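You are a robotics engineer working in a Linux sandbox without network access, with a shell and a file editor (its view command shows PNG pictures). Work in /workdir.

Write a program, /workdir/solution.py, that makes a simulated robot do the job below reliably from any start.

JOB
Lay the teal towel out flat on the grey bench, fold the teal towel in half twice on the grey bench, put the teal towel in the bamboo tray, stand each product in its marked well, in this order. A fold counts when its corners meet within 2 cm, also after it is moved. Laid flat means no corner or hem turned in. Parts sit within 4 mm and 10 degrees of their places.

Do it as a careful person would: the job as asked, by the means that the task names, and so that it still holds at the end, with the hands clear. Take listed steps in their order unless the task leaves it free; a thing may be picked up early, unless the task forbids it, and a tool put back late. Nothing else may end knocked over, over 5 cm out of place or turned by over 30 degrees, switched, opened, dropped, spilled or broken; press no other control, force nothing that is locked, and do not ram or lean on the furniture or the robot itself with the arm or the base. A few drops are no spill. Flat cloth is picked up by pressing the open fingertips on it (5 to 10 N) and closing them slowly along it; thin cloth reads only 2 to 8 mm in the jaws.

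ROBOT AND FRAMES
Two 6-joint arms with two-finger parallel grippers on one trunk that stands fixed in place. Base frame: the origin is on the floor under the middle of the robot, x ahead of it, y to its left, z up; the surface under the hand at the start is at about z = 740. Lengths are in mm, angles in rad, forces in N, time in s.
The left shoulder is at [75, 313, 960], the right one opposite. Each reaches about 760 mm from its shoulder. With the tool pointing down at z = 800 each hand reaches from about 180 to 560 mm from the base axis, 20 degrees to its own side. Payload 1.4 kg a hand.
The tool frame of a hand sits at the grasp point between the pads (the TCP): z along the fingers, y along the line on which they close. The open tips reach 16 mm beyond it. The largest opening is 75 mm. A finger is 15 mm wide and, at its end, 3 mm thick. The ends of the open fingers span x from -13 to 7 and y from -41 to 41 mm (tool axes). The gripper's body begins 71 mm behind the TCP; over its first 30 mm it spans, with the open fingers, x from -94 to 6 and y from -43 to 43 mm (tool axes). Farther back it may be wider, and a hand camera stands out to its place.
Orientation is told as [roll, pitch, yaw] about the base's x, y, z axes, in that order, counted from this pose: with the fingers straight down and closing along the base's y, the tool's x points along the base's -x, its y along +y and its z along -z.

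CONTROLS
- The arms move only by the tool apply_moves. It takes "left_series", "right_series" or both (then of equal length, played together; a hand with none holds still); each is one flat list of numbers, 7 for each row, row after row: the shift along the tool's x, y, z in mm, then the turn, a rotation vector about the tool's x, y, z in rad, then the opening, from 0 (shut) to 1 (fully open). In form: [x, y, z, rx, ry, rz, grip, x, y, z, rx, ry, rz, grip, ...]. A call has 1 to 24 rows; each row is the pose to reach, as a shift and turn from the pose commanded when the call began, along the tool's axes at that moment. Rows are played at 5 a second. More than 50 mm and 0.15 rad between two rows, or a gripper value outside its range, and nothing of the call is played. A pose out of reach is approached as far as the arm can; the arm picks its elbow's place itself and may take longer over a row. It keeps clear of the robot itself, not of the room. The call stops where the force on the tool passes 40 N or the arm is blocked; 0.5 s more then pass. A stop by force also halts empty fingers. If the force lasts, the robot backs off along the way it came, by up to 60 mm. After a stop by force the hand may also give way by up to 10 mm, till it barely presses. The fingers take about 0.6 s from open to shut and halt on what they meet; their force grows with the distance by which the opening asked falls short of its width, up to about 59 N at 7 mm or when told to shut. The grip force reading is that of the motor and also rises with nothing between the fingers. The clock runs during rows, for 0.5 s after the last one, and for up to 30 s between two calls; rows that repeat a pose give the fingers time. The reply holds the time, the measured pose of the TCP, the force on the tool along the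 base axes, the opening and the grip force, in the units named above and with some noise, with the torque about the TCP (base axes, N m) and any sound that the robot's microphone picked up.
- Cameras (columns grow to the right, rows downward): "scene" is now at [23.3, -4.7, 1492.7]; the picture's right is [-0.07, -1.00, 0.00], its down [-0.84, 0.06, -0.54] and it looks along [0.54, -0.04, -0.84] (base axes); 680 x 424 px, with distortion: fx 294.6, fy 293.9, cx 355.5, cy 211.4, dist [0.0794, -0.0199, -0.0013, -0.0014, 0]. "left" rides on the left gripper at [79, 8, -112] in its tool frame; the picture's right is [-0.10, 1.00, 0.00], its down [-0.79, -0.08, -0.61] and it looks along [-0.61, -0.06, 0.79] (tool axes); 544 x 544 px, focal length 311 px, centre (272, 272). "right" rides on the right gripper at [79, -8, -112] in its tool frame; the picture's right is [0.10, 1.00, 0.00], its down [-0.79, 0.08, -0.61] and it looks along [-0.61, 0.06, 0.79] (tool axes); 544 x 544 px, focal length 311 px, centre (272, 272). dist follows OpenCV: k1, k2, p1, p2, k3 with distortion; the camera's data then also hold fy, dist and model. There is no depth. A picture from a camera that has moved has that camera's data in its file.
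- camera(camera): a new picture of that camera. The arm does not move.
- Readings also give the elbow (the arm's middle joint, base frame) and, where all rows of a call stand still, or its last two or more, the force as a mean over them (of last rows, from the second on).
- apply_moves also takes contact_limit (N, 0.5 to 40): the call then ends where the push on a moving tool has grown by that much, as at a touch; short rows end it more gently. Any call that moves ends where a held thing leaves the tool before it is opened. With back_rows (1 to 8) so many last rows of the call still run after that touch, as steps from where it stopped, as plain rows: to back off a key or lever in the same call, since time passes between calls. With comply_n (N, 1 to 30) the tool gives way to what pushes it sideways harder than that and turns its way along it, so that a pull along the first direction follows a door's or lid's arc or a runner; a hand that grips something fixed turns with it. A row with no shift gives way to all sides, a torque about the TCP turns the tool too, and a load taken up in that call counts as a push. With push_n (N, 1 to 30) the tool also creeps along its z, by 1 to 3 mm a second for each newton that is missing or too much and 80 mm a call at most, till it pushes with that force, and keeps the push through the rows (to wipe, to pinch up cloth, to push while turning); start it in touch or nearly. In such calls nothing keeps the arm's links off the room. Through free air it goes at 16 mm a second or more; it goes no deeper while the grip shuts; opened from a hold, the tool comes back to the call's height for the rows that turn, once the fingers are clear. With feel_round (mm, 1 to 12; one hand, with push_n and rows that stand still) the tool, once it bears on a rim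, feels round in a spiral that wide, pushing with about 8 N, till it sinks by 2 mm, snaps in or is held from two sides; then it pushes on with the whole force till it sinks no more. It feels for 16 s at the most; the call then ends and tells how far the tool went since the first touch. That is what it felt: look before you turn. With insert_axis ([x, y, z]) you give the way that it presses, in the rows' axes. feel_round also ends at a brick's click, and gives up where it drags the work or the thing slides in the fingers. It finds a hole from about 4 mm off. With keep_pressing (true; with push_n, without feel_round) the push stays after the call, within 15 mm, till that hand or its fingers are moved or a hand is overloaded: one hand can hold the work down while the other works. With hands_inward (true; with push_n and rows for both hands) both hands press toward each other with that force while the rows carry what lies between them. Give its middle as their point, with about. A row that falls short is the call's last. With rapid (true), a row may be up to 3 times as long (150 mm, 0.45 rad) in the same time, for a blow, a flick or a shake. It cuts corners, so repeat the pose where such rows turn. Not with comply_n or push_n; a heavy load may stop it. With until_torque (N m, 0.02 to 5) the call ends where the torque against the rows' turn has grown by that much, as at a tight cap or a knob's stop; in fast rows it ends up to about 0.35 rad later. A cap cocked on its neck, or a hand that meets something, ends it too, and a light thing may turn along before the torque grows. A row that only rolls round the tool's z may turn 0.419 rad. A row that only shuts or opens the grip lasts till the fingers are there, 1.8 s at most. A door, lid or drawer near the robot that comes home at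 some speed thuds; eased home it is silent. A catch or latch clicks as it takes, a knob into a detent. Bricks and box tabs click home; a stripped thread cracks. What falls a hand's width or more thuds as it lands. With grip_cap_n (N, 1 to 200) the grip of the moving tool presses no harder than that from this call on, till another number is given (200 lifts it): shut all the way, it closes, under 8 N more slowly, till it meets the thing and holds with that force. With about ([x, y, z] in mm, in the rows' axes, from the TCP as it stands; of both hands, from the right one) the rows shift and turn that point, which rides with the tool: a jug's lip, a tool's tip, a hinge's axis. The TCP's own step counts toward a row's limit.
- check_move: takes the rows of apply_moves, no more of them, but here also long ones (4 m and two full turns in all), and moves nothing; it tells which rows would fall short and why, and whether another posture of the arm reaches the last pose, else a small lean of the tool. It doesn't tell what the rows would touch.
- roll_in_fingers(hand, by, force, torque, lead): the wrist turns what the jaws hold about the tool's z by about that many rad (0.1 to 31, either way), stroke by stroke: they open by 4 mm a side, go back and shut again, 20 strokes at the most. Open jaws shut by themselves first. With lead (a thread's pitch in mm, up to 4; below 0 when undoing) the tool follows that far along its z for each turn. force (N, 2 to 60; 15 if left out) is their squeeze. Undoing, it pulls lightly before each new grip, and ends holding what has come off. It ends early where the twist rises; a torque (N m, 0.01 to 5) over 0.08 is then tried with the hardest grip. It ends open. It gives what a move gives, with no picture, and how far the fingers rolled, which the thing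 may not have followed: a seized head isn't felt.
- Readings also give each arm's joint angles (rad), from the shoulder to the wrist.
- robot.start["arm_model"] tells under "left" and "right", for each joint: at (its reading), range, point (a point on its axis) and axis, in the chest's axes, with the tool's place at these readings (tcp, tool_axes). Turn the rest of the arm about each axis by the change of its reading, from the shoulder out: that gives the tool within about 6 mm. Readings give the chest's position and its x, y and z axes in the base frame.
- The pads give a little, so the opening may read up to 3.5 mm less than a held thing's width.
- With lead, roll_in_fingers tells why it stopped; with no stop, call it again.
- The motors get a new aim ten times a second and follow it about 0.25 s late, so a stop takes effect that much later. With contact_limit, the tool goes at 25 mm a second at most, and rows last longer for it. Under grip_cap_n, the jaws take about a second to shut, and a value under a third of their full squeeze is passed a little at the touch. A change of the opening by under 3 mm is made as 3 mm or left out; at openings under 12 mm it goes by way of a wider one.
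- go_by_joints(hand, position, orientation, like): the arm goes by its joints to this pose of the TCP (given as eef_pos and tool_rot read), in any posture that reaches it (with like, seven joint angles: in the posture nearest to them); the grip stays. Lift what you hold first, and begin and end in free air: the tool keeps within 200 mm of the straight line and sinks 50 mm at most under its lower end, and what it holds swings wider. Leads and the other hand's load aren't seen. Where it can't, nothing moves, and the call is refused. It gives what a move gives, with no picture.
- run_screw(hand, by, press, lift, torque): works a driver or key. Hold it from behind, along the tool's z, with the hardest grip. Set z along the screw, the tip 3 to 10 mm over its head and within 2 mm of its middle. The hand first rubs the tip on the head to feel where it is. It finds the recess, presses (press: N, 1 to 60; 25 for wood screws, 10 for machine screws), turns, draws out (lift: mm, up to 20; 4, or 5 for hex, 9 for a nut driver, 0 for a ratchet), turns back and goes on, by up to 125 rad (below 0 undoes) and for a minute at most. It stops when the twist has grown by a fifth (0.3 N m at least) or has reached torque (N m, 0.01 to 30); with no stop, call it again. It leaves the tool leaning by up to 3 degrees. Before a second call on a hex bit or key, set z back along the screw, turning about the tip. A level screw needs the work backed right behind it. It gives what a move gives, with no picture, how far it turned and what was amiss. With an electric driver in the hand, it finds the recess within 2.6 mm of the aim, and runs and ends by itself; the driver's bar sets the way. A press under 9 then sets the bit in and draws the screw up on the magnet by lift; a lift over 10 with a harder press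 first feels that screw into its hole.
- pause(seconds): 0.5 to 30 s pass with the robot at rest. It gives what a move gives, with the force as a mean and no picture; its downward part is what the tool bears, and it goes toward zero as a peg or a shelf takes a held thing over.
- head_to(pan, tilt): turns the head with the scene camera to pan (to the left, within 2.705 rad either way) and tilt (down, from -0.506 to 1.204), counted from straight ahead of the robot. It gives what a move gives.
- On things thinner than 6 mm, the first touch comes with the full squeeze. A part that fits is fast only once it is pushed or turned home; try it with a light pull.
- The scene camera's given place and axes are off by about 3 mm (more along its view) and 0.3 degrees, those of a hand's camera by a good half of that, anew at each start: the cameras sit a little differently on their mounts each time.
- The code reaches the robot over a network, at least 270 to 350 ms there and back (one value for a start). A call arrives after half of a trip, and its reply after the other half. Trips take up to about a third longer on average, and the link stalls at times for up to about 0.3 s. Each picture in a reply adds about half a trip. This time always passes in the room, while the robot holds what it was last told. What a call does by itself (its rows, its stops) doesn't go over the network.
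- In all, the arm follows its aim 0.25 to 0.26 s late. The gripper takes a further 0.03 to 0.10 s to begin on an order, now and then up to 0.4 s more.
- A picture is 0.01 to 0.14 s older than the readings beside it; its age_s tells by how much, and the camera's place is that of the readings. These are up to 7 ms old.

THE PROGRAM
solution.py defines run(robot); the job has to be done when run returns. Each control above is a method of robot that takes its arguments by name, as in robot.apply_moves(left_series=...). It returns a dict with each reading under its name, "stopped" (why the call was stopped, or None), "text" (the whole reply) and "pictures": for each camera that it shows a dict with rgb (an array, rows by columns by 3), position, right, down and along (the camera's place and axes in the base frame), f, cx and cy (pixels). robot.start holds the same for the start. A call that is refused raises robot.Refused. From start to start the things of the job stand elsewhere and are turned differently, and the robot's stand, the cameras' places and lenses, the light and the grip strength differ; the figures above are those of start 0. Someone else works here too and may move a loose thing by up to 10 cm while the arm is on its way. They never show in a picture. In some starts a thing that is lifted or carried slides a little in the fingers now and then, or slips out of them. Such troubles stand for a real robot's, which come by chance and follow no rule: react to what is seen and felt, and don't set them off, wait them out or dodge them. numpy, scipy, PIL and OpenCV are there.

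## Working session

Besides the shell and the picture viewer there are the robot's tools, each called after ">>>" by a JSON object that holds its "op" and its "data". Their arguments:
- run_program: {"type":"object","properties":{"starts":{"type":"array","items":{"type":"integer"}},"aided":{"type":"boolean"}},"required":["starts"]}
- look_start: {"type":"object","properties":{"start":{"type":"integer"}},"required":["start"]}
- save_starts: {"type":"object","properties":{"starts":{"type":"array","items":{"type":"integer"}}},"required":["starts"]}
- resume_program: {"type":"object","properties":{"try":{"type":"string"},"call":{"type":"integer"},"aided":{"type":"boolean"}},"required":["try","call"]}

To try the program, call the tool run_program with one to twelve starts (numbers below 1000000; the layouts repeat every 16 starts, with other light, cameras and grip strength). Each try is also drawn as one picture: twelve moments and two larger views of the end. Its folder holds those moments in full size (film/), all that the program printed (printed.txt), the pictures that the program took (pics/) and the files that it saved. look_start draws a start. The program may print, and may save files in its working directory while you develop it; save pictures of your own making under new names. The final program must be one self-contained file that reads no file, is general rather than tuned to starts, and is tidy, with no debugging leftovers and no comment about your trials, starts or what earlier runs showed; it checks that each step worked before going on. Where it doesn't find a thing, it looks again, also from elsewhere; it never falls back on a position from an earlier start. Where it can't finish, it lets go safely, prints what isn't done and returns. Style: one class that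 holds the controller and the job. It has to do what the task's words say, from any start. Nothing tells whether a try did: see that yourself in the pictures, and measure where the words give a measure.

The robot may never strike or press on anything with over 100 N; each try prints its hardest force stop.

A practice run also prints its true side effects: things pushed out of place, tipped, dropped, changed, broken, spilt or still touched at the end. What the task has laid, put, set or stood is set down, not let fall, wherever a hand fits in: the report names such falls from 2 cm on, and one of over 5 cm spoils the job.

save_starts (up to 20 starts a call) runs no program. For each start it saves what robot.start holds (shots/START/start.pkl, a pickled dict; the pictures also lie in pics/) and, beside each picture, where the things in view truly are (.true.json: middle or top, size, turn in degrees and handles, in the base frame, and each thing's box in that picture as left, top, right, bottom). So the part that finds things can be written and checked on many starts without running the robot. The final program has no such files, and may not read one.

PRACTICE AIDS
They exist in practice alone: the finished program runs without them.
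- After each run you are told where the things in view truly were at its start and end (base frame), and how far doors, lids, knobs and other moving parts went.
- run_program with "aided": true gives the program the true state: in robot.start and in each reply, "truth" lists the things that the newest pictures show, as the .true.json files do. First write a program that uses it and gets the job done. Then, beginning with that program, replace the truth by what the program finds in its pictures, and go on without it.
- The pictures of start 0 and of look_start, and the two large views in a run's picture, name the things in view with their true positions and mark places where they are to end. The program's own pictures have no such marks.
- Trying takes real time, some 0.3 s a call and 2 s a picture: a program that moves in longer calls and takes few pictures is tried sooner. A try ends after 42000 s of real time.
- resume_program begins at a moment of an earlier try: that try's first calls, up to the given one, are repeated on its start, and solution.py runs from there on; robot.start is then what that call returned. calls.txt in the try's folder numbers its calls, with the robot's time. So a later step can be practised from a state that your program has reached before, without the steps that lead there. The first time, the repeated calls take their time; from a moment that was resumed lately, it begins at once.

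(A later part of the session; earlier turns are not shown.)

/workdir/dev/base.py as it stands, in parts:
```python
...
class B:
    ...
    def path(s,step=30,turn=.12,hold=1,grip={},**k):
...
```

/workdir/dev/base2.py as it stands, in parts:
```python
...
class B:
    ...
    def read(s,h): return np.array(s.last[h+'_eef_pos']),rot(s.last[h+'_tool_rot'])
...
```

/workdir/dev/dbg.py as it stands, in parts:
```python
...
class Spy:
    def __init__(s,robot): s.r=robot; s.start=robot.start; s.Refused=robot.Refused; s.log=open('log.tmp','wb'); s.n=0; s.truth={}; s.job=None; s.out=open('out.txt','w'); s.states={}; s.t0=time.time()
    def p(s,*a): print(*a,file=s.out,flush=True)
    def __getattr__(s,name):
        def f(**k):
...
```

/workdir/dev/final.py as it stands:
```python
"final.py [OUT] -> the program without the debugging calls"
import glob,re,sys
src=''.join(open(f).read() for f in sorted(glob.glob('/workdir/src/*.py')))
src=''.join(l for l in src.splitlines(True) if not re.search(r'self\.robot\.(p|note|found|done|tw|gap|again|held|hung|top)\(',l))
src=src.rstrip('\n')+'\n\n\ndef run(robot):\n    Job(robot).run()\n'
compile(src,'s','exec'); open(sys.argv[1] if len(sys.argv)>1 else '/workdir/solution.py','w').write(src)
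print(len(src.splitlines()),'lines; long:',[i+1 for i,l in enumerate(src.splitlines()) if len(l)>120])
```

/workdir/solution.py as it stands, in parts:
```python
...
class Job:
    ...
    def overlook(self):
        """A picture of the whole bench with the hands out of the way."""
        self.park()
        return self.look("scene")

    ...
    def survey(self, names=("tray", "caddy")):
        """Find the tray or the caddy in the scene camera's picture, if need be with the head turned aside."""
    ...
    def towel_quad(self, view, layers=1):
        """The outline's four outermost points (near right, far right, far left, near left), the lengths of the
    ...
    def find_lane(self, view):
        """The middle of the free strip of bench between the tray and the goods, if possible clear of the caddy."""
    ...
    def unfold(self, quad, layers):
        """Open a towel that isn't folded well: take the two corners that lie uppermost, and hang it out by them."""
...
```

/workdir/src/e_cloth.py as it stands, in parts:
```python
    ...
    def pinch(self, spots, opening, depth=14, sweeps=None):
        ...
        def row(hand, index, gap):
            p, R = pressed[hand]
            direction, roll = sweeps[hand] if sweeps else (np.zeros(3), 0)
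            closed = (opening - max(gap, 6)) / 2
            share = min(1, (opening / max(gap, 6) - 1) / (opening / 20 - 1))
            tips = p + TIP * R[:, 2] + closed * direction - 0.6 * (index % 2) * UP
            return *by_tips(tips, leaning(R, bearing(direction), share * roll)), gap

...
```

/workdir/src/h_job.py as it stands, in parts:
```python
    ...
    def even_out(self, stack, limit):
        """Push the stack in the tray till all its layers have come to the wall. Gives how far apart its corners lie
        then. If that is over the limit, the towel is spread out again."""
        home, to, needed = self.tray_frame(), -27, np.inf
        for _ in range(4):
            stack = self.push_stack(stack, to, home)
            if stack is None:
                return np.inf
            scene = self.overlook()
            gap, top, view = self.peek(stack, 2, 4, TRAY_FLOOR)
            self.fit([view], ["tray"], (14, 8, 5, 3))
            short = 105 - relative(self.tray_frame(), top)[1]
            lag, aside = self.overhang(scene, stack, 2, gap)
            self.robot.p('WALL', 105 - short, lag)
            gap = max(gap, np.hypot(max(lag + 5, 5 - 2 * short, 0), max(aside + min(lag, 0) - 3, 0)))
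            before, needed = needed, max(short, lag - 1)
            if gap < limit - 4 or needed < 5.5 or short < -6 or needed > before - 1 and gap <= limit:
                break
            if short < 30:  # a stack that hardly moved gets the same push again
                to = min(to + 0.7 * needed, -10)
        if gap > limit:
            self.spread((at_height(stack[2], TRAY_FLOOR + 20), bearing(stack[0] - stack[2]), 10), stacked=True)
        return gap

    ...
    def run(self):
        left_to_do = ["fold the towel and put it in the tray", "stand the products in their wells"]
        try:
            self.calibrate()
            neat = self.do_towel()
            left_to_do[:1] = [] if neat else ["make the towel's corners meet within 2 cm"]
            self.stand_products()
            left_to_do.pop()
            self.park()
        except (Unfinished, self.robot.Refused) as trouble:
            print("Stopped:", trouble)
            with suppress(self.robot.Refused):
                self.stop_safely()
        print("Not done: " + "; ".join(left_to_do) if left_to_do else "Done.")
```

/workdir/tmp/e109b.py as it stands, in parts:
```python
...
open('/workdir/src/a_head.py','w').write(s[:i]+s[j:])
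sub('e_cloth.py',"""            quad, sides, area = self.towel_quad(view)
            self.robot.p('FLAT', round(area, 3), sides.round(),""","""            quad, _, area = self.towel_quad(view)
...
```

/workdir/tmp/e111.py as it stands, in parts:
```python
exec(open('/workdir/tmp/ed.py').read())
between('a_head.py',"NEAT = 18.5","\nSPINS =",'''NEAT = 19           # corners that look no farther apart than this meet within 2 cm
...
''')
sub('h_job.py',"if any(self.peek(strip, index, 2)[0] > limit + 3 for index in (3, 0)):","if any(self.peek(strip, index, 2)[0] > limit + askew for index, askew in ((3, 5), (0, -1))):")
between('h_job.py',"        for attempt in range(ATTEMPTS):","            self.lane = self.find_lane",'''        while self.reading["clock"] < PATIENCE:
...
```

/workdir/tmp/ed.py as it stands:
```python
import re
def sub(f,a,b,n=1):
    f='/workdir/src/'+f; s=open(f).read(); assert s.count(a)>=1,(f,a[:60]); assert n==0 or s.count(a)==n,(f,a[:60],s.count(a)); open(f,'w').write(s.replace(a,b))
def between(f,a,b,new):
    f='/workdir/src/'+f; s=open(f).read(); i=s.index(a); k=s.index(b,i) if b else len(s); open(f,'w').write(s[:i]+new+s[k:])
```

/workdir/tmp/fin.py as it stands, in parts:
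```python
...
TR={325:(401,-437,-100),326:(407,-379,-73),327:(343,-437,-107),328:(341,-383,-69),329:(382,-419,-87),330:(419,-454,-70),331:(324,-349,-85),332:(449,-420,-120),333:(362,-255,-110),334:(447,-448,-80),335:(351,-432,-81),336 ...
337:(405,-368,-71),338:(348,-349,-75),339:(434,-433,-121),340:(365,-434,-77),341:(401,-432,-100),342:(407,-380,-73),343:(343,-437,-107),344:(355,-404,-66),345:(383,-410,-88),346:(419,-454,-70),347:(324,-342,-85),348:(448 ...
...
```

View /workdir/tmp/v360.png

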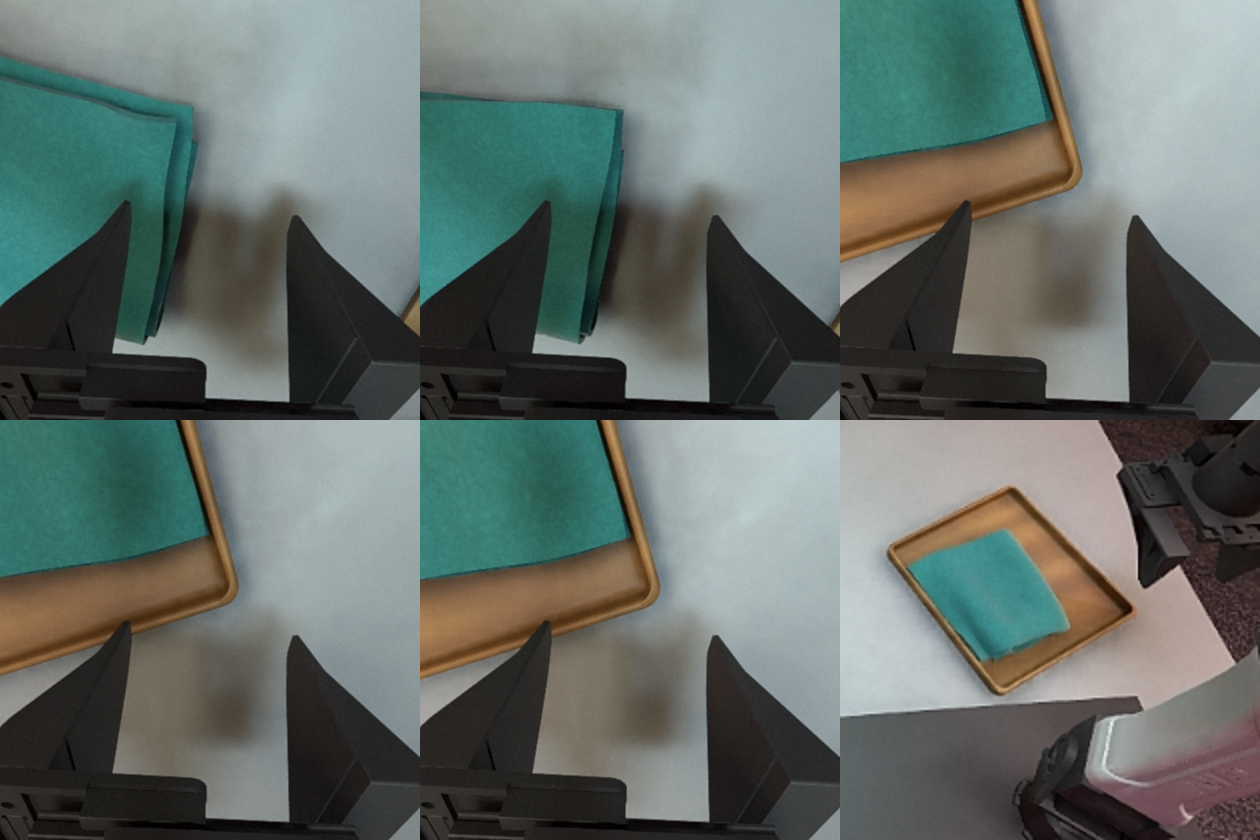

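```bash
cd /workdir; python3 - <<'E'
exec(open('/workdir/tmp/ed.py').read())
sub('e_cloth.py','share = min(1, (opening / max(gap, 6) - 1) / (opening / 20 - 1))','share = min(1, (opening / max(gap, 6) - 1) / (opening / 20 - 1)) if sweeps else 0')
E
python3 dev/final.py; diff sol_114.py solution.py; grep -n "opening" solution.py | sed -n '/^13[89]\|^14[0-9][0-9]/p' | cut -c1-170; for d in runs/10[5-9]_* runs/11[01]_*; do w=$(grep -a "^WALL\| WALL" $d/printed.txt | tail -5 | sed 's/.*WALL//' | tr '\n' '|'); [ -n "$w" ] && echo "$d $w"; done | cut -c1-200; ls runs/114_start360 runs/114_start360/film; ls dev
```

```text
2000 lines; long: []
1093c1093
<             share = min(1, (opening / max(gap, 6) - 1) / (opening / 20 - 1))
---
>             share = min(1, (opening / max(gap, 6) - 1) / (opening / 20 - 1)) if sweeps else 0
1384:        back, across_by, opening, roll, more_roll, least_tilt, least_gap = PINCHES[layers]
1389:            tips = p + TIP * R[:, 2] + opening / 2 * along
1403:        if shifts and self.apart(poses) < 25 or not self.travel(poses, opening=OPEN):
1419:            self.pinch({hand: (p + TIP * R[:, 2], R) for hand, (p, R) in poses.items()}, opening,
1433:                self.set_opening([hand], opening)
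1435:            self.shift(empty, 30 * UP, opening=OPEN)
1440:                opening, roll = min(OPEN, opening + 6), roll + 3
1492:        if self.travel(self.station({"right": (middle + 45 * UP, R)}), opening=OPEN):
runs/114_start360:
calls.txt
film
film.png
pics
printed.txt
solution.py

runs/114_start360/film:
00_0s.png
01_34s.png
02_79s.png
03_140s.png
04_207s.png
05_297s.png
06_383s.png
07_416s.png
08_469s.png
09_533s.png
10_660s.png
11_769s.png
base.py
base2.py
build.py
cache_held.py
caddy.py
clear.py
dbg.py
e1.py
e2.py
e3.py
e4.py
e5.py
e6.py
e7.py
ends.py
f1tab.py
final.py
flog.sh
geo.py
grid.py
hands.py
held.py
heldeval.py
hooks.py
ins.py
kin.py
lay.py
mont.py
off.py
peeks.py
pfind.py
pplan.py
rolls.py
seq.py
showheld.py
showlook.py
showsight.py
sighteval.py
tabs.py
top.py
track.py
trackstat.py
v1.py
v2.py
v3.py
v4.py
v5.py
v6.py
wlog.py
x1.py
x10.py
x11.py
x12.py
x13.py
x14.py
x15.py
x16.py
x17.py
x18.py
x19.py
x2.py
x20.py
x21.py
x22.py
x23.py
x24.py
x25.py
x26.py
x27.py
x28.py
x29.py
x3.py
x30.py
x31.py
x32.py
x33.py
x33b.py
x34.py
x35.py
x36.py
x37.py
x4.py
x40.py
x41.py
x42.py
x5.py
x6.py
x7.py
x8.py
x9.py
zoom.py
```

```bash
cd /workdir; sed -n 1422,1446p solution.py; grep -n "^PINCHES" -A3 solution.py; sed -n 1,60p dev/hooks.py | cut -c1-160; ls -d runs/10[5-9]_* runs/11[01]_* | tr '\n' ' '; ls runs/109_* | head -12; grep -al "WALL" -r runs/10[0-9]_* runs/11[01]_* --include=*.txt | head -40; cat dev/build.py
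```

```text
                            np.degrees(np.arcsin(poses[hand][1][:, 2] @ grips[hand][2]))) for hand in empty}
            if layers == 4:
                self.peel(*grips["right"][1:])
            else:
                self.rise(empty, 28)
            holding.update({hand: taken[hand] for hand in empty if self.holds(hand) and self.gap(hand) > least_gap})
            if len(holding) == len(grips):
                return holding
            empty = [hand for hand in empty if hand not in holding]
            for hand in filter(self.holds, empty):  # too few layers: lay them back
                self.move({hand: [(poses[hand][0] + 4 * UP, poses[hand][1])]}, step=10)
                self.set_opening([hand], opening)
                self.rise([hand], 28)
            self.shift(empty, 30 * UP, opening=OPEN)
            back, across_by = back + 2 + (layers == 1), across_by + 4 * (layers < 4)
            if layers == 1:  # both fingers are to bear on the cloth
                roll = max(roll - 4, 0)
            else:
                opening, roll = min(OPEN, opening + 6), roll + 3
        return None

    def fold(self, quad, layers):
        """Fold the far edge onto the near one."""
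        along = unit(quad[0] + quad[3] - quad[1] - quad[2])
        across = {hand: SIDE[hand] * np.cross(UP, along) for hand in HANDS}
39:PINCHES = {1: (19, 16, 42, 5, 0, -30, 0), 2: (17, 21, 56, 10, 20, 35, 4.2), 4: (12, 76, 60, 14, 20, 0, 5.3)}
40-# By the number of layers and the hand: how far short of the near corner the hand lets go, how far inwards, and how
41-# far the arm is to yield as it presses the flap down. The first fold is laid a little askew, as the outer layer
42-# loses that much on its longer way round the second.
ORD={}
def fmt(x): return str(np.round(x).astype(int).tolist()).replace(' ','')
def towel_hooks(j,s,limit):
    def corners(): return np.array(s.truth['teal towel']['own_corners'])
    def tw(layers,q,L,a): s.p('TW',layers,q.round().tolist(),L.round(),round(a,3),corners().tolist()); ORD['q']=q; s.mark('tw%d'%s.n)
    def gap(i,h,g,hid=0):
        c=corners(); s.p('PEEK',{11:'f1',17:'f2',22:'tray'}[round(h-BENCH)],'right',s.n,g)
        if h==BENCH+11:
            if i==3:
                r=np.argsort(c[:,1]); R=sorted(r[:2],key=lambda i:c[i,2]); Lf=sorted(r[2:],key=lambda i:c[i,2]); ORD['o']=[R[0],R[1],Lf[1],Lf[0]]
                A,B,C,D=c[ORD['o']]; u=unit(at_height(A+B-C-D,0)); F=np.array([u,np.cross(u,UP)]).T
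                print('f1',fmt([(B-A)@F,(C-D)@F*[-1,1]]),end='')
            print(' m%.0f'%g,end='' if i==3 else '|')
        else:
            A,B,C,D=c[ORD.get('o',[0,1,2,3])]; q=ORD['q']; q=np.roll(q,3-np.linalg.norm(q-c.mean(0),axis=1).argmin(),0); yaw=bearing(q[1]+q[2]-q[0]-q[3]); F=np.
            x=fmt(np.array([B-A,C-A,D-A])@F); d=np.linalg.norm(c[:,None,:2]-c[:,:2],axis=-1).max()
            print('TRAY' if h==BENCH+22 else '',x,'%.0f m%.0f'%(d,g),end=' ')
    def again():
        print('AGAIN',int(j.reading['clock']),end=' '); s.mark('again%d'%s.n)
    def held(c):
        h='left' if j.holds('left') or j.pose('left')[0][2]<880 else 'right'
        s.p('HOLD',h,s.n,round(c[2]),j.gap(h)); ORD['new']=h
        print('%s%d/%.0f'%(h[0].upper(),c[2],j.gap(h)),end='')
    def hung(c):
        T=corners(); d=np.linalg.norm(T-j.tips('right'),axis=1); k=d.argmin(); s.p('HANG',s.n,d.round(),c)
        if ORD.pop('new',0)=='right': print('n%d'%(d<60).sum(),end='')
        if c is None: print('.',end='')
        else:
            e=np.linalg.norm(T[:,:2]-c[0][:2],axis=1); print('+' if e.min()<18 and (e.argmin()-k)%2 else '-',end='')
    def top(h,o): print('%s%d:%.0f'%(h[0],o,j.gap(h)),end=' ')
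    s.__dict__.update(top=top,tw=tw,gap=gap,again=again,held=held,hung=hung)
    p=s.p
    def guard(*a):
        p(*a)
        if a[0]=='DRAPE': print('D%d:%.0f,%.0f'%(a[1],j.gap('left'),j.gap('right'))+'s'*int(sum(a[3])>0),end='')
        if a[0]=='FOLDGAP': print('g%.0f,%.0f'%(j.gap('left'),j.gap('right')),end='')
        if a[0] in('PUSH','WALL'):
            t=s.truth['bamboo tray']; c=relative([*t['centre'][:2],squared(t['yaw'])],corners()[ORD.get('o',[0,1,2,3])])
            if a[0]=='WALL': print('A%.0f D%.0f/%.0f'%(c[0,1],c[3,1],a[1]),end='|')
        if a[0]=='HID': print('h%.0f,%.0f'%a[1:],end='|')
        if a[0]=='BACK': print('BACK%.0f'%a[1],end=' ')
        if a[0]=='FLAT':
            print(' %d'%(100*a[1]),end=' ')
            if j.reading['clock']>limit: raise RuntimeError('long')
    s.p=guard
runs/105_start241 runs/106_start244 runs/106_start245 runs/106_start246 runs/106_start248 runs/106_start249 runs/106_start250 runs/106_start251 runs/106_start252 runs/106_start253 runs/106_start254 runs/106_start255 runs/107_start256 runs/107_start257 runs/107_start258 runs/107_start259 runs/107_start261 runs/107_start263 runs/107_start265 runs/107_start266 runs/107_start267 runs/107_start269 runs/107_start271 runs/107_start283 runs/108_start284 runs/108_start285 runs/108_start286 runs/108_start287 runs/108_start288 runs/108_start289 runs/108_start290 runs/108_start291 runs/108_start293 runs/108_start297 runs/108_start299 runs/108_start315 runs/109_start300 runs/109_start301 runs/109_start302 runs/109_start303 runs/109_start304 runs/109_start305 runs/109_start306 runs/109_start307 runs/109_start308 runs/109_start309 runs/109_start310 runs/109_start311 runs/110_start284 runs/110_start286 runs/110_start287 runs/110_start288 runs/110_start289 runs/110_start290 runs/110_start293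 runs/110_start297 runs/110_start302 runs/110_start306 runs/111_start312 runs/111_start313 runs/111_start314 runs/111_start316 runs/111_start317 runs/111_start318 runs/111_start319 runs/111_start320 runs/111_start321 runs/111_start322 runs/111_start323 runs/111_start324 runs/109_start300:
calls.txt
film
film.png
pics
printed.txt
solution.py

runs/109_start301:
calls.txt
film
film.png
runs/103_start216/out.txt
runs/104_start235/out.txt
runs/104_start236/out.txt
runs/104_start238/out.txt
runs/104_start239/out.txt
runs/104_start240/out.txt
runs/104_start241/out.txt
runs/104_start242/out.txt
runs/104_start243/out.txt
runs/104_start247/out.txt
runs/105_start241/out.txt
runs/106_start244/out.txt
runs/106_start245/out.txt
runs/106_start246/out.txt
runs/106_start248/out.txt
runs/106_start249/out.txt
runs/106_start250/out.txt
runs/106_start251/out.txt
runs/106_start252/out.txt
runs/106_start253/out.txt
runs/106_start254/out.txt
runs/106_start255/out.txt
runs/107_start256/out.txt
runs/107_start257/out.txt
runs/107_start258/out.txt
runs/107_start259/out.txt
runs/107_start265/out.txt
runs/107_start266/out.txt
runs/107_start271/out.txt
runs/108_start284/out.txt
runs/108_start286/out.txt
runs/108_start287/out.txt
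runs/108_start288/out.txt
runs/108_start289/out.txt
runs/108_start290/out.txt
runs/108_start291/out.txt
runs/108_start293/out.txt
runs/108_start297/out.txt
runs/108_start299/out.txt
runs/111_start312/out.txt
"build.py EXPERIMENT [RUNPREFIX MARK] -> solution.py"
import sys,glob,pickle
src=''.join(open(f).read() for f in sorted(glob.glob('/workdir/src/*.py')))
if len(sys.argv)>1:
    S=[]
    for pre,mark in zip(sys.argv[2::2],sys.argv[3::2]):
        for d in sorted(glob.glob(f'/workdir/runs/{pre}*')):
            try: st=pickle.load(open(d+'/states.pkl','rb')).get(mark)
            except Exception: continue
            if st:
                calls={int(l.split()[0]):l for l in open(d+'/calls.txt') if l[0].isdigit()}; n=st[0]
                while 'camera' in calls.get(n,''): n-=1
                S.append((n,st[1],d.split('/')[-1])); print(d.split('/')[-1],n,end='; ')
    src+=f'\nSTATES={S!r}\n'+open('/workdir/dev/dbg.py').read()+open('/workdir/dev/hooks.py').read()+open(f'/workdir/dev/{sys.argv[1]}.py').read()
compile(src,'s','exec'); open('/workdir/solution.py','w').write(src)
```

```bash
cd /workdir; python3 - <<'E'
import glob,re
for f in sorted(glob.glob('runs/10[4-9]_*/printed.txt')+glob.glob('runs/11[01]_*/printed.txt')):
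    s=open(f).read()
    for part in s.split('AGAIN'):
        m=re.findall(r'TRAY \S+ (\d+) m(\d+) (?:h(-?\d+),(-?\d+)\|)?A(-?\d+) D(-?\d+)/(-?\d+)',part)
        if m and m[0][2]: print(f.split('/')[1],' ; '.join('true%s m%s lag%s A%s top%s'%(a[0],a[1],a[2],a[4],a[6]) for a in m))
E
python3 - <<'E'
import glob,os,re
for d in sorted(glob.glob('/workdir/runs/11[234]_*')):
    seq=''.join(os.path.basename(p).split('_')[1][0] for p in sorted(glob.glob(d+'/pics/*.png'),key=lambda p:int(os.path.basename(p).split('_')[0])))
    i=seq.rfind('r'); print(d[-12:],seq[max(0,i-22):i+1])
E
```

```text
108_start284 true13 m9 lag1 A104 top106
108_start286 true15 m14 lag6 A99 top95 ; true9 m9 lag-3 A104 top101
108_start287 true13 m11 lag6 A101 top99 ; true11 m8 lag3 A104 top104
108_start288 true19 m17 lag8 A104 top95 ; true15 m16 lag-12 A111 top119
108_start289 true11 m13 lag11 A104 top97 ; true9 m10 lag2 A109 top103
108_start290 true16 m15 lag7 A100 top102 ; true9 m11 lag-7 A110 top112
108_start291 true7 m6 lag-7 A111 top109
108_start293 true15 m16 lag7 A102 top94 ; true11 m8 lag-10 A110 top105
108_start297 true16 m14 lag7 A101 top96 ; true13 m12 lag-1 A110 top100
108_start299 true5 m6 lag1 A111 top105
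112_start325 rsrllrlrlrssrssrsssrssr
112_start326 srlllrlrlrssrssrsssrssr
112_start327 srrsrllrlrssrssrsssrssr
112_start328 rlrlrssrsrssrsssrssrssr
112_start329 rsrrsrllrlrlrssrssrsssr
112_start330 rssrllrlrlrssrsrssrsssr
112_start331 rsrllrlrlrssrssrsssrssr
112_start332 rsrrsrllrlrlrssrssrsssr
112_start333 rsrrsrllrlrlrssrssrsssr
112_start334 srllrlrlrssrssrssssrssr
112_start335 rssrllrlrlrssrsrssrsssr
112_start336 llrlrlrssrsrssrssssrssr
113_start337 rrsrllrlrlrssrsrssrsssr
113_start338 rsrllrlrlrssrssrsssrssr
113_start339 rsrllrlrlrssrssrsssrssr
113_start340 rllrlrlrssrsrssrsssrssr
113_start341 rllrlrlrssrsrssrsssrssr
113_start342 rsrlllrlrlrssrsrssrsssr
113_start343 rsrrsrllrlrlrssrssrsssr
113_start344 rsrrsrllrlrlrssrssrsssr
113_start345 rsrlllrlrlrssrsrssrsssr
113_start346 llrlrlrssrssrsssrssrssr
113_start347 lrlrssrsrssrssssrssrssr
113_start348 rsrrsrllrlrlrssrssrsssr
114_start349 srsrssrssssrsssrsssrssr
114_start350 rrsrllrlrlrssrsrssrsssr
114_start351 lllrlrlrssrsrssrsssrssr
114_start352 llrlrlrssrsrssrssssrssr
114_start353 lrlrsrrsrllrlrlrssrsrrr
114_start354 rrsrllllrlrlrssrssrsssr
114_start355 ssrslsssrlrlrlrlrsrrrrr
114_start356 rllrlrlrssrsrssrsssrssr
114_start357 rsrllrlrlrssrssrsssrssr
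114_start358 rrsrllrlrlrssrsrssrsssr
114_start359 rllrlrlrssrsrssrsssrssr
114_start360 lrlrssrsrssrsssrssrsssr
```

```bash
cd /workdir; ls -t tmp/*.py | head -8; for f in $(ls -t tmp/*.py | head -3); do echo "## $f"; head -c 2500 $f; done; sed -n 505,535p solution.py
```

```text
tmp/hist.py
tmp/fin.py
tmp/m338.py
tmp/cl.py
tmp/sk.py
tmp/pu.py
tmp/al.py
tmp/hc.py
## tmp/hist.py
exec(open('/workdir/tmp/cl.py').read())
Fake.p=Fake.tw=lambda *a:0
for run in sys.argv[1:]:
    P=pics(run); j=job(); out=[]
    sc=load(j,[p for p in P if p[1]=='scene'][1][2]); j.things={}; j.things['bench']=j.find_bench(sc); j.follow(sc,'tray'); j.follow(sc,'caddy'); j.fit([sc],FURNITURE,(4,4,2))
    V=[load(j,f) for n,c,f in [p for p in P if p[1]=='right'][1:4]]; j.lock_on(V[0],FURNITURE)
    for v in V: j.aim_camera(v)
    j.fit([sc]+V,FURNITURE,(14,8,5,3,2,2),('right','scene')); lastn=-99
    for a,b,c in zip(P,P[1:],P[2:]):
        if a[1]=='scene' and b[1]=='right' and b[0]-a[0]<=4 and a[0]>30:
            sc=load(j,a[2]); v=load(j,b[2])
            try: q,sides,area=j.towel_quad(sc,4)
            except Exception: continue
            d=np.linalg.norm((q-v['eye'])[:,:2],axis=1); i=d.argmin()
            if d[i]>30 or not 905<v['eye'][2]<960: continue
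            def gap(v,q,i,layers,floor):
                cs=j.layer_corners(v,q*(1,1,0)+(floor+5+3*layers)*UP,i)
                return 99 if cs is None else np.linalg.norm(cs[:,None]-cs,axis=2).max()*(1-.04*layers)
            if 0.42<area<0.6 and i==3:
                q=j.towel_quad(sc,2)[0]; g=gap(v,q,3,2,740)
                out.append('\n   %d f1 %.0f'%(a[0],g)+(',%.0f'%gap(load(j,c[2]),q,0,2,740) if g<22 and c[1]=='right' else ''))
            elif area<0.31:
                tray=q[:,1].mean()<j.things['tray'][1]+100; g=gap(v,q,i,4,740+5*tray)
                out.append('%s%.0f(%.0f,%.0f)'%('T' if tray else 'S' if a[0]-lastn<13 else 'F',g,*j.overhang(sc,q,i,g))); lastn=a[0]
    print(run,*out)
## tmp/fin.py
exec(open('/workdir/tmp/cl.py').read())
Fake.p=Fake.tw=lambda *a:0
exec(open('/workdir/tmp/j112.py').read().split('W={')[0])
C.update({337:[[429,-249,749],[432,-241,754],[431,-241,760],[435,-249,776]],338:[[377,-231,750],[372,-227,755],[380,-225,762],[383,-237,776]],
339:[[543,-368,750],[539,-367,755],[542,-367,761],[538,-371,782]],340:[[401,-321,748],[400,-312,754],[407,-310,759],[408,-314,768]],
341:[[490,-337,753],[488,-338,748],[488,-345,786],[491,-334,757]],342:[[443,-279,747],[440,-274,748],[445,-251,759],[433,-246,772]],
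343:[[426,-347,748],[429,-346,754],[428,-346,760],[426,-357,779]],344:[[364,-295,748],[369,-285,756],[372,-275,757],[365,-285,783]],
345:[[447,-300,748],[443,-297,752],[448,-296,757],[451,-306,769]],346:[[444,-327,748],[447,-326,754],[460,-321,760],[454,-336,775]],
347:[[394,-228,753],[390,-224,756],[400,-233,778],[390,-225,749]],348:[[561,-360,752],[559,-356,757],[550,-351,762],[554,-362,763]]})
TR={325:(401,-437,-100),326:(407,-379,-73),327:(343,-437,-107),328:(341,-383,-69),329:(382,-419,-87),330:(419,-454,-70),331:(324,-349,-85),332:(449,-420,-120),333:(362,-255,-110),334:(447,-448,-80),335:(351,-432,-81),336:(400,-407,-111),
337:(405,-368,-71),338:(348,-349,-75),339:(434,-433,-121),340:(365,-434,-77),341:(401,-432,-100),342:(407,-380,-73),343:(343,-437,-107),344:(355,-404,-66),345:(383,-410,-88),346:(419,-454,-70),347:(324,-342,-85),348:(448,-420,-120)}
if __name__=='__main__':
  ims=[]
  for s in C:
    run='%d_%d'%(112+(s>336),s); P=pics(run); j=job(); f=np.array([*TR[s][:2],squared(TR[s][2])],float)
    k=max(i for i,p in enumerate(P) if p[1]=='right')
    j.things={'tray':f.copy()}; sc=load(j,P[k-1][2]); j.fit([sc],['tray'],(4,4,2),still=True,slack=3)
    st=j.towel_quad(sc,4)[0]; st=np.roll(st,2-(st@heading(45+f[2])).argmax(),0)
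    v=load(j,P[k][2]); j.lock_on(v,['tray']); q=st*(1,1,0)+762*UP
    cs=j.layer_corners(v,q,2); gap=np.linalg.norm(cs[:,None]-cs,axis=2).max()*.84
    j.fit([v],['tray'],(14,8,5,3)); top=relative(j.tray_frame(),cs[-1]); lag,aside=j.overhang(sc,st,2,gap)
    c=relative(f,np.array(C[s],float)); c=c[np.argsort(c[:,2])]
    o=relative(f,j.towel_outline(sc,BENCH+12)[0]); 
    print(s,'y',c[:,1].round().astype(int),'x',(c[:,0]-c[0,0]).round().astype(int),'z',int(c[3,2]-745),'d%.0f'%np.linalg.norm(c[:,None,:2]-c[:,:2],axis=-1).max(),'m%.0f lag%.0f as%.0f top%.0f crease%.0f'%(gap,lag,aside,top[1],o[o[:,0]>o[:,0].max()-55,1].min()),'vis',(relative(j.tray_frame(),cs).max(0)-top)[:2].round(),'est%.0f'%max(ga## tmp/m338.py
exec(open('/workdir/tmp/cl.py').read())
Fake.p=Fake.found=lambda *a:0
for run,cad,ns in (('113_338',(654,155,75),(320,322,324,326,328,331)),('113_337',(634,233,106),None),('112_335',(666,119,67),None),('112_334',(661,205,88),None)):
    j=job(); P=pics(run); L=[(n,f) for n,c,f in P if c=='left']
    j.things={'caddy':np.array(cad,float),'bench':np.array([600,-55,0.]),'tray':np.array([348,-349,15.])}
    V=[load(j,f) for n,f in L[1:4]]; j.lock_on(V[0],['caddy','bench'])
    for v in V: j.aim_camera(v)
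    print(run,j.fit(V,['caddy','bench'],(14,8,5,3,2,2),['left']))
    j.products={n:j.seat(n) for n in SHAPES}; j.stood=set(SHAPES)
    W=[load(j,f) for n,f in L if n in ns] if ns else [load(j,f) for n,f in L[-3:]]
    print([j.see_caddy(v) for v in W[:3]],j.things['caddy'])
    for name in SHAPES:
        pose,sc=j.fit_product(W,name,np.array([j.seat(name)]*2),(2.5,1.2))
        top=j.seat(name)[:3]+SHAPES[name][1]/2*UP+0.7*SHAPES[name][2]*np.array([[heading(a) for a in range(0,360,30)]])
        print(' ',name.ljust(9),(pose-j.seat(name))[:3].round(1),sc,'cap',np.array([sample(j.likeness(v,name,1),project(v,top))[...,2].mean() for v in W]),'empty',np.array([sample(j.likeness(v,name,1),project(v,top))[...,2].mean() for v in V]),np.array([j.product_scores(v,j.likeness(v,name,1.08),name,j.seat(name)+np.c_[np.random.normal(0,2,(500,3)),np.zeros((500,3))]).max() for v in V]))
            "dist": picture.get("dist", [0] * 5),
            "slack": np.zeros(6),
        }
        rgb = np.asarray(picture["rgb"], "f4")
        clear = np.ones(rgb.shape[:2], "u1")
        if camera in HANDS:
            view["read"] = self.read_pose(camera)
        self.aim_camera(view)
        for hand in HANDS:
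            for part in self.arm_parts(hand, hand == camera):
                if hand == camera or ((part - view["eye"]) @ view["axes"][:, 2]).min() > 20:
                    cv2.fillConvexPoly(clear, cv2.convexHull(project(view, part).astype("i4")), 0)
        view["clear"] = clear.astype("f4")
        pixels = project(view, ground(200, 900, -500, 500, BENCH, 8))
        colours = sample(rgb, pixels)[sample(view["clear"], pixels) > 0.99]
        if len(colours) < 20:
            colours = rgb.reshape(-1, 3)
        darkest = colours.min(1)
        view["rgb"] = rgb / np.median(colours[darkest >= 0.8 * np.percentile(darkest, 95)], 0).clip(20)
        return view

    def overlook(self):
        """A picture of the whole bench with the hands out of the way."""
        self.park()
        return self.look("scene")

    def arm_parts(self, hand, own_view):
        """Points whose convex hulls cover the arm; for its own camera only the gripper."""
        p, R = self.pose(hand)
        half = self.gap(hand) / 2
        parts = [[(x, y, z) for x in (12, -96) for y in (-46, 46) for z in (-66, -130)]]
```

```bash
cd /workdir; cat tmp/cl.py | head -20; nproc; (timeout 100 python3 tmp/hist.py 114_360 114_349 114_353 114_355 114_357 114_350 114_354 > tmp/h114.txt 2>&1 &) ; python3 - <<'E'
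s=open('/workdir/tmp/fin.py').read()
s=s.replace("if __name__=='__main__':","""C.update({349:[[476,-174,753],[481,-174,765],[481,-183,768],[477,-173,748]],350:[[515,-337,766],[505,-332,748],[503,-326,753],[511,-325,762]],
351:[[402,-320,748],[401,-310,754],[397,-310,762],[399,-313,770]],352:[[501,-335,748],[508,-335,754],[507,-327,771],[509,-334,773]],
354:[[397,-231,771],[399,-221,748],[389,-221,754],[385,-221,760]],356:[[408,-315,748],[410,-309,754],[414,-308,760],[418,-319,765]],
357:[[495,-352,773],[492,-342,748],[491,-340,754],[492,-340,759]],358:[[444,-260,749],[444,-251,754],[442,-252,759],[442,-259,776]],
359:[[429,-352,751],[432,-350,758],[421,-344,758],[428,-353,766]],360:[[387,-299,748],[386,-286,748],[381,-261,748],[381,-264,755]]})
TR.update({349:(371,-250,-112),350:(448,-448,-80),351:(351,-430,-82),352:(402,-411,-112),354:(348,-346,-76),356:(365,-434,-77),357:(401,-437,-100),358:(407,-379,-73),359:(343,-437,-107),360:(352,-395,-66)})
if __name__=='__main__':""").replace("112+(s>336)","112+(s>336)+(s>348)")
i=s.index("'est%.0f'"); s=s[:i]+"flush=True)\n"
open('/workdir/tmp/fin2.py','w').write(s)
E
timeout 100 python3 tmp/fin2.py; sleep 1; cat tmp/h114.txt
```

```text
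"views from the pictures of clean runs"
exec(open('/workdir/tmp/fl.py').read().split("if __name__")[0])
import json
ST=pickle.load(open('/workdir/runs/111_start312/log.pkl','rb'))[0]
def pics(run):
    fs=glob.glob('/workdir/runs/%s/pics/*.png'%run.replace('_','_start'))
    return sorted((int(f.split('/')[-1].split('_')[0]),f.split('_')[-1][:-4],f) for f in fs)
def job(): return Job(Fake(ST))
def load(j,f):
    p=json.load(open(f[:-3]+'json')); p['rgb']=cv2.imread(f)[...,::-1]; cam=f.split('_')[-1][:-4]
    r=dict(ST)
    for h in HANDS: r[h+'_eef_pos']=[260,470*SIDE[h],960]; r[h+'_tool_rot']=[0,0,0]
    if cam in HANDS:
        s=SIDE[cam]; M=np.array([[-0.1*s,1,0],[-0.79,-0.08*s,-0.61],[-0.61,-0.06*s,0.79]]).T
        R=Rotation.from_matrix(np.array([p[a] for a in ('right','down','along')]).T@np.linalg.inv(M)).as_matrix()
        r[cam+'_eef_pos']=np.array(p['position'])-R@[79,8*s,-112]; r[cam+'_tool_rot']=Rotation.from_matrix(R@TOOL_DOWN).as_euler('xyz')
    j.reading=r; j.robot.nxt={'pictures':{cam:p}}
    return j.look(cam)
2
325 y [105 111 111 103] x [ 0 -1  1 -2] z 28 d9 m10 lag-2 as9 top102 crease-44 vis [ 7. 10.]
326 y [103 108 111 107] x [ 0 -2  5  6] z 38 d9 m7 lag-7 as16 top105 crease-38 vis [4. 8.]
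327 y [107 110 111 101] x [ 0  5 -2  2] z 25 d11 m12 lag5 as8 top98 crease-47 vis [ 8. 14.]
328 y [107 111 112  95] x [ 0  3  7 11] z 23 d18 m17 lag3 as14 top91 crease-50 vis [ 5. 21.]
329 y [106 112 112 106] x [  0  -4 -10  -4] z 22 d11 m9 lag7 as5 top103 crease-50 vis [ 9. 10.]
330 y [112  98 102 115] x [ 0  0 -1  1] z 24 d18 m5 lag1 as7 top114 crease-48 vis [5. 2.]
331 y [108 111 112 100] x [0 0 3 8] z 35 d13 m13 lag-1 as9 top99 crease-44 vis [ 5. 14.]
332 y [110 111 111 100] x [ 0 -1 -1 -2] z 39 d11 m13 lag-5 as13 top98 crease-39 vis [ 8. 15.]
333 y [109 111 111 102] x [ 0 -8 -1  1] z 30 d13 m11 lag2 as14 top100 crease-46 vis [ 3. 13.]
334 y [109 112 112 103] x [ 0  6 12 12] z 20 d14 m10 lag-16 as13 top100 crease-30 vis [ 3. 12.]
335 y [102 110 110 104] x [ 0 -2  0 -1] z 27 d9 m9 lag4 as6 top103 crease-50 vis [ 4. 11.]
336 y [111 111 111 102] x [ 0 -1  2 14] z 22 d17 m13 lag-3 as18 top101 crease-42 vis [ 5. 11.]
337 y [105 111 112 103] x [0 5 4 6] z 31 d9 m10 lag1 as8 top101 crease-47 vis [ 3. 12.]
338 y [106 112 111  99] x [ 0 -4  4  4] z 31 d15 m11 lag-1 as12 top99 crease-45 vis [ 5. 13.]
339 y [112 111 112 107] x [ 0 -4 -1 -3] z 36 d6 m8 lag-5 as19 top103 crease-38 vis [7. 9.]
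340 y [102 111 111 107] x [0 1 8 8] z 23 d13 m5 lag5 as11 top107 crease-48 vis [4. 5.]
341 y [108 109 112 101] x [0 2 2 1] z 41 d11 m9 lag-4 as11 top102 crease-41 vis [ 6. 10.]
342 y [ 86  92 112 121] x [ 0 -1 10  0] z 27 d34 m12 lag-5 as17 top116 crease-39 vis [14.  5.]
343 y [110 112 112 101] x [0 3 2 3] z 34 d11 m12 lag3 as11 top98 crease-48 vis [ 3. 15.]
344 y [ 96 103 111 105] x [ 0  9 15  5] z 38 d22 m12 lag5 as10 top104 crease-50 vis [12.  9.]
345 y [108 111 112 102] x [ 0 -4  1  4] z 24 d12 m11 lag4 as12 top100 crease-49 vis [ 3. 13.]
346 y [111 111 111  99] x [ 0  3 17  6] z 29 d17 m15 lag1 as18 top99 crease-48 vis [12. 14.]
347 y [111 107 112 102] x [0 4 0 9] z 33 d13 m13 lag0 as11 top101 crease-45 vis [ 4. 11.]
348 y [108 111 111 103] x [  0  -4 -14  -5] z 18 d14 m9 lag6 as5 top100 crease-43 vis [ 7. 11.]
349 y [111 110 112 103] x [ 0 -1  4  7] z 23 d11 m10 lag-3 as13 top100 crease-38 vis [ 5. 12.]
350 y [104 111 110  98] x [ 0 -1  7  9] z 21 d16 m12 lag1 as13 top97 crease-49 vis [ 2. 15.]
351 y [102 112 112 109] x [ 0  0 -4 -2] z 24 d11 m6 lag4 as5 top105 crease-49 vis [5. 6.]
352 y [108 110 117 111] x [0 6 3 7] z 28 d10 m9 lag-4 as5 top110 crease-38 vis [ 5. 10.]
354 y [109 111 112 100] x [  0 -10 -14  -4] z 25 d16 m12 lag5 as3 top96 crease-50 vis [ 7. 13.]
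356 y [106 112 112 100] x [0 3 7 9] z 20 d13 m12 lag-1 as10 top98 crease-46 vis [ 3. 14.]
357 y [109 111 111 100] x [ 0 -1  0  5] z 28 d13 m12 lag4 as10 top98 crease-46 vis [ 2. 14.]
358 y [103 112 111 105] x [ 0  3  0 -2] z 31 d9 m11 lag1 as5 top101 crease-45 vis [ 8. 12.]
359 y [106 109 112 105] x [  0   2 -10  -1] z 21 d13 m11 lag10 as6 top104 crease-51 vis [6. 9.]
360 y [ 73  86 111 108] x [ 0  4 10  9] z 10 d38 m5 lag11 as4 top107 crease-54 vis [4. 4.]
```

```bash
cd /workdir; python3 - <<'E'
exec(open('/workdir/tmp/ed.py').read())
sub('h_job.py','max(lag + 5, 5 - 2 * short, 0)','max(1.5 * lag + 5, 5 - 2 * short, 0)')
sub('h_job.py','except (Unfinished, self.robot.Refused) as trouble:','except (Unfinished, self.robot.Refused, ArithmeticError, LookupError, ValueError) as trouble:')
E
python3 dev/final.py; cp solution.py sol_final.py; diff sol_114.py solution.py; cat tmp/h114.txt; ls runs/114_start355/pics/*.png | tail -8; sed -n 76,112p runs/114_start355/calls.txt | tr '\n' ';'; grep -n "def give_up" -A14 solution.py; grep -n "def calibrate" -A26 solution.py; grep -n "def __init__" -A22 solution.py
```

```text
2000 lines; long: []
1093c1093
<             share = min(1, (opening / max(gap, 6) - 1) / (opening / 20 - 1))
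---
>             share = min(1, (opening / max(gap, 6) - 1) / (opening / 20 - 1)) if sweeps else 0
1929c1929
<             gap = max(gap, np.hypot(max(lag + 5, 5 - 2 * short, 0), max(aside + min(lag, 0) - 3, 0)))
---
>             gap = max(gap, np.hypot(max(1.5 * lag + 5, 5 - 2 * short, 0), max(aside + min(lag, 0) - 3, 0)))
1992c1992
<         except (Unfinished, self.robot.Refused) as trouble:
---
>         except (Unfinished, self.robot.Refused, ArithmeticError, LookupError, ValueError) as trouble:
runs/114_start355/pics/092_left.png
runs/114_start355/pics/093_right.png
runs/114_start355/pics/098_scene.png
runs/114_start355/pics/100_right.png
runs/114_start355/pics/102_right.png
runs/114_start355/pics/113_right.png
runs/114_start355/pics/126_right.png
runs/114_start355/pics/136_right.png
76 192.1 s apply_moves;77 192.4 s camera;78 198.0 s apply_moves;79 198.4 s camera;80 201.1 s apply_moves;81 201.5 s camera;82 203.2 s apply_moves;83 205.3 s apply_moves;84 214.1 s apply_moves;85 215.6 s apply_moves;86 217.6 s apply_moves;87 219.0 s apply_moves;88 220.3 s apply_moves;89 221.7 s apply_moves;90 222.1 s camera;91 224.1 s apply_moves;92 226.0 s apply_moves;93 230.2 s apply_moves;94 231.5 s apply_moves;95 240.7 s apply_moves;96 241.9 s apply_moves;97 243.8 s apply_moves;98 245.1 s apply_moves;99 246.4 s apply_moves;100 247.7 s apply_moves;101 248.0 s camera;102 249.8 s apply_moves;103 251.7 s apply_moves;104 266.1 s apply_moves;105 267.4 s apply_moves;106 269.2 s apply_moves;107 270.5 s apply_moves;108 271.7 s apply_moves;109 273.3 s apply_moves;110 273.6 s camera;111 275.4 s apply_moves;112 277.2 s apply_moves;1217:    def give_up(self):
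1218-        """Lay what the hands hold of the towel down in the lane. The left hand alone keeps it clear of the goods."""
1219-        way = [{hand: np.array([300, self.lane + 115 * SIDE[hand], 752]) for hand in HANDS if self.holds(hand)}]
1220-        if list(way[0]) == ["left"]:
1221-            self.let_go(["right"])
1222-            x, _, z = self.tips("left")
1223-            way = [{"left": np.array([min(x, 480), self.lane, z])}, {"left": np.array([300, self.lane, 752])}]
1224-        self.lay_down([{hand: (tips, self.aim(hand)[1]) for hand, tips in spots.items()} for spots in way])
1225-
1226-    def take_top(self, hand, corner, twist):
1227-        """Pinch only the top layer at a corner of the folded towel. Tells whether the hand holds it."""
1228-        opening = 38 if corner[0][2] > BENCH + 18 else 41
1229-        for _ in range(5):
1230-            self.take_corner(hand, corner, [(42, 0, twist, opening)])
1231-            gap = self.gap(hand) * self.holds(hand)
773:    def calibrate(self):
774-        """Measure both arms' errors and the cameras' mounts from a few pictures of the furniture."""
775-        views = [self.survey()]
776-        self.fit(views, FURNITURE, (4, 4, 2))
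777-        targets = {"left": at_height(self.things["caddy"], 760), "right": at_height(self.things["tray"], 760)}
778-        angles = {"left": [(340, 0, 35, 0), (280, -60, 20, 30), (280, 60, 20, -30)],
779-                  "right": [(330, 0, 10, 0), (300, 80, 10, -20), (320, -40, 20, 20)]}
780-        for i in range(3):
781-            self.travel({hand: self.viewpoint(hand, targets[hand], *angles[hand][i]) for hand in HANDS})
782-            for hand in HANDS:
783-                views.append(self.look(hand))
784-                if i == 0:
785-                    self.lock_on(views[-1], FURNITURE)
786-        return self.fit(views, FURNITURE, (14, 8, 5, 3, 2, 2), HANDS + ("scene",))
787-
788-    # -------------------------------------------------------------- seeing the towel
789-
790-    def towel_outline(self, view, z=CLOTH - 1, folded=False):
791-        """The towel's outline at height z, anticlockwise in steps of 1 mm, and which of it is in plain view."""
792-        light = cv2.GaussianBlur(view["rgb"], (0, 0), 0.7) ** 2
793-        grid = ground(160, 900, -680, 520, z, 1.0)
794-        pixels = project(view, grid)
795-        red, green, blue = np.moveaxis(sample(light, pixels), -1, 0)
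796-        clear = sample(view["clear"], pixels) > 0.99
797-        teal, sheen = ((green > ratio * red + 0.01) & (blue > 0.53 * green) & (blue < 1.4 * green) & clear
798-                       for ratio in (1.75, 1.2 if folded else 1.75))
799-        teal = cv2.morphologyEx(teal.astype("u1"), cv2.MORPH_OPEN, np.ones((3, 3)))
335:    def __init__(self, robot):
336-        self.robot = robot
337-        self.reading = robot.start
338-        self.errors = {hand: np.zeros(10) for hand in HANDS}  # of the joints' readings, see arm_joints
339-        self.mounts = {camera: np.zeros(6) for camera in HANDS + ("scene",)}
340-        self.sent = {hand: self.read_pose(hand) for hand in HANDS}  # the commanded poses, in the readings' terms
341-        self.opening = {hand: OPEN for hand in HANDS}
342-        self.things = {}    # name: (x, y, yaw)
343-        self.products = {}  # name: middle and axis, as last seen
344-        self.stood = set()  # the products that are in their wells
345-        self.head = robot.start["head pan, tilt"]
346-        self.taken_at = None  # where the left hand can set down the product that it holds
347-        self.trails = 0     # how often the towel has been trailed over the bench
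348-        self.hung_far = False  # whether the hem by which the towel last hung lies on the far side
349-        self.lane = 0.0     # y of the middle of the free strip of bench in front of the robot
350-
351-    # -------------------------------------------------------------- poses
352-
353-    def read_pose(self, hand):
354-        angles = self.reading[hand + "_tool_rot"]
355-        return np.array(self.reading[hand + "_eef_pos"]), Rotation.from_euler("xyz", angles).as_matrix() @ TOOL_DOWN
356-
357-    def true_pose(self, hand, p, R):
```

```bash
cd /workdir; pkill -f tmp/hist.py; cat tmp/h114.txt | head -60; cp sol_final.py solution.py; cat >> solution.py <<'E'


import time


class Capped(Job):
    began = time.time()
    forced = True

    def look(self, camera):
        if self.reading["clock"] > 1000 or time.time() - self.began > 27 * 60:
            raise SystemExit("test cap reached at %d s" % self.reading["clock"])
        return super().look(camera)

    def pinch(self, spots, opening, depth=14, sweeps=None):
        super().pinch(spots, opening, depth, sweeps)
        print("pinch", int(self.reading["clock"]), opening, {h: round(self.gap(h), 1) for h in spots})

    def take_corner(self, hand, corner, ways):
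        if self.forced:
            self.forced, ways = False, [(*ways[0][:3], 20)]
        return super().take_corner(hand, corner, ways)

    def even_out(self, stack, limit):
        gap = super().even_out(stack, limit)
        print("in tray", round(gap, 1), int(self.reading["clock"]))
        return gap

    def do_towel(self):
        self.lane = self.find_lane(self.survey(["tray"]))
        self.unfold(self.towel_quad(self.overlook(), 2)[0], 2)
        print("unfolded", int(self.reading["clock"]))
        return super().do_towel()


def run(robot):
    Capped(robot).run()
E
grep -n "def take_corner\|take_corner(\|def look" solution.py; python3 -c "import runpy;runpy.run_path('solution.py')"
```

```text
114_360 
   119 f1 16,1 F18(12,1) S7(11,-3) T5(14,5) T5(9,4) T5(11,4)
114_349 
   82 f1 16,26 
   293 f1 24 
   386 f1 33 
   466 f1 18,20 
   545 f1 12,7 F34(13,-3) 
   838 f1 9,3 F24(7,7) S18(6,6) S2(6,2) T18(3,13) T18(3,13) T12(1,14) T10(-3,13)
114_353 
   83 f1 15,4 
   328 f1 24 
   442 f1 22,25 
   516 f1 12,8 F26(12,3) S23(9,6)
114_355 
   98 f1 45
114_357 
   127 f1 17,10 F25(12,0) S22(8,2) 
   336 f1 15,9 F37(15,5) 
   448 f1 19,21 F28(10,2) S26(7,2) 
   685 f1 20,39 
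   771 f1 37 
   838 f1 17,17 
   913 f1 19,19 
   1058 f1 13,10 F32(13,5) 
   1181 f1 14,11 F10(7,1) S2(8,6) T16(11,8) T12(4,10)
114_350 
   107 f1 19,5 F26(20,4) S9(13,3) 
   551 f1 25 
   638 f1 25 
   842 f1 14,4 F17(8,5) S15(8,5) S5(7,0) T12(1,13)
114_354 
   83 f1 35 
   524 f1 11,10 F17(8,10) S0(6,1) T14(3,16) 
   694 f1 13,13 F36(16,6) 
   873 f1 17,9 F18(6,5) S17(4,2) 
   998 f1 22 
   1102 f1 33 
   1181 f1 12,9 F10(12,7) S5(6,1) T6(-4,13) 
   1326 f1 14,5 F22(23,13) S20(19,11) 
   1552 f1 14,23 
   1636 f1 34 
   1688 f1 14,18 F26(6,7) S23(7,5) 
   1841 f1 15,14 F30(12,5) S27(9,6) 
   2087 f1 13,4 F27(13,6) S25(9,8) 
   2187 f1 4,22 F39(7,10) S28(7,12) F5(8,4) T27(11,11) T27(8,11) T26(2,11) T27(2,12) 
   2436 f1 22,16 F27(11,6) 
   2532 f1 27 F14(6,-1) S5(9,5) T16(3,3)
496:    def look(self, camera):
1130:    def take_corner(self, hand, corner, grips):
1196:                  else self.take_corner("right", first, grips[int(flip > 0 or not self.trails):])}
1205:                twists["left"] = self.take_corner("left", second, grips)
1230:            self.take_corner(hand, corner, [(42, 0, twist, opening)])
2010:    def look(self, camera):
2019:    def take_corner(self, hand, corner, ways):
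2022:        return super().take_corner(hand, corner, ways)
```

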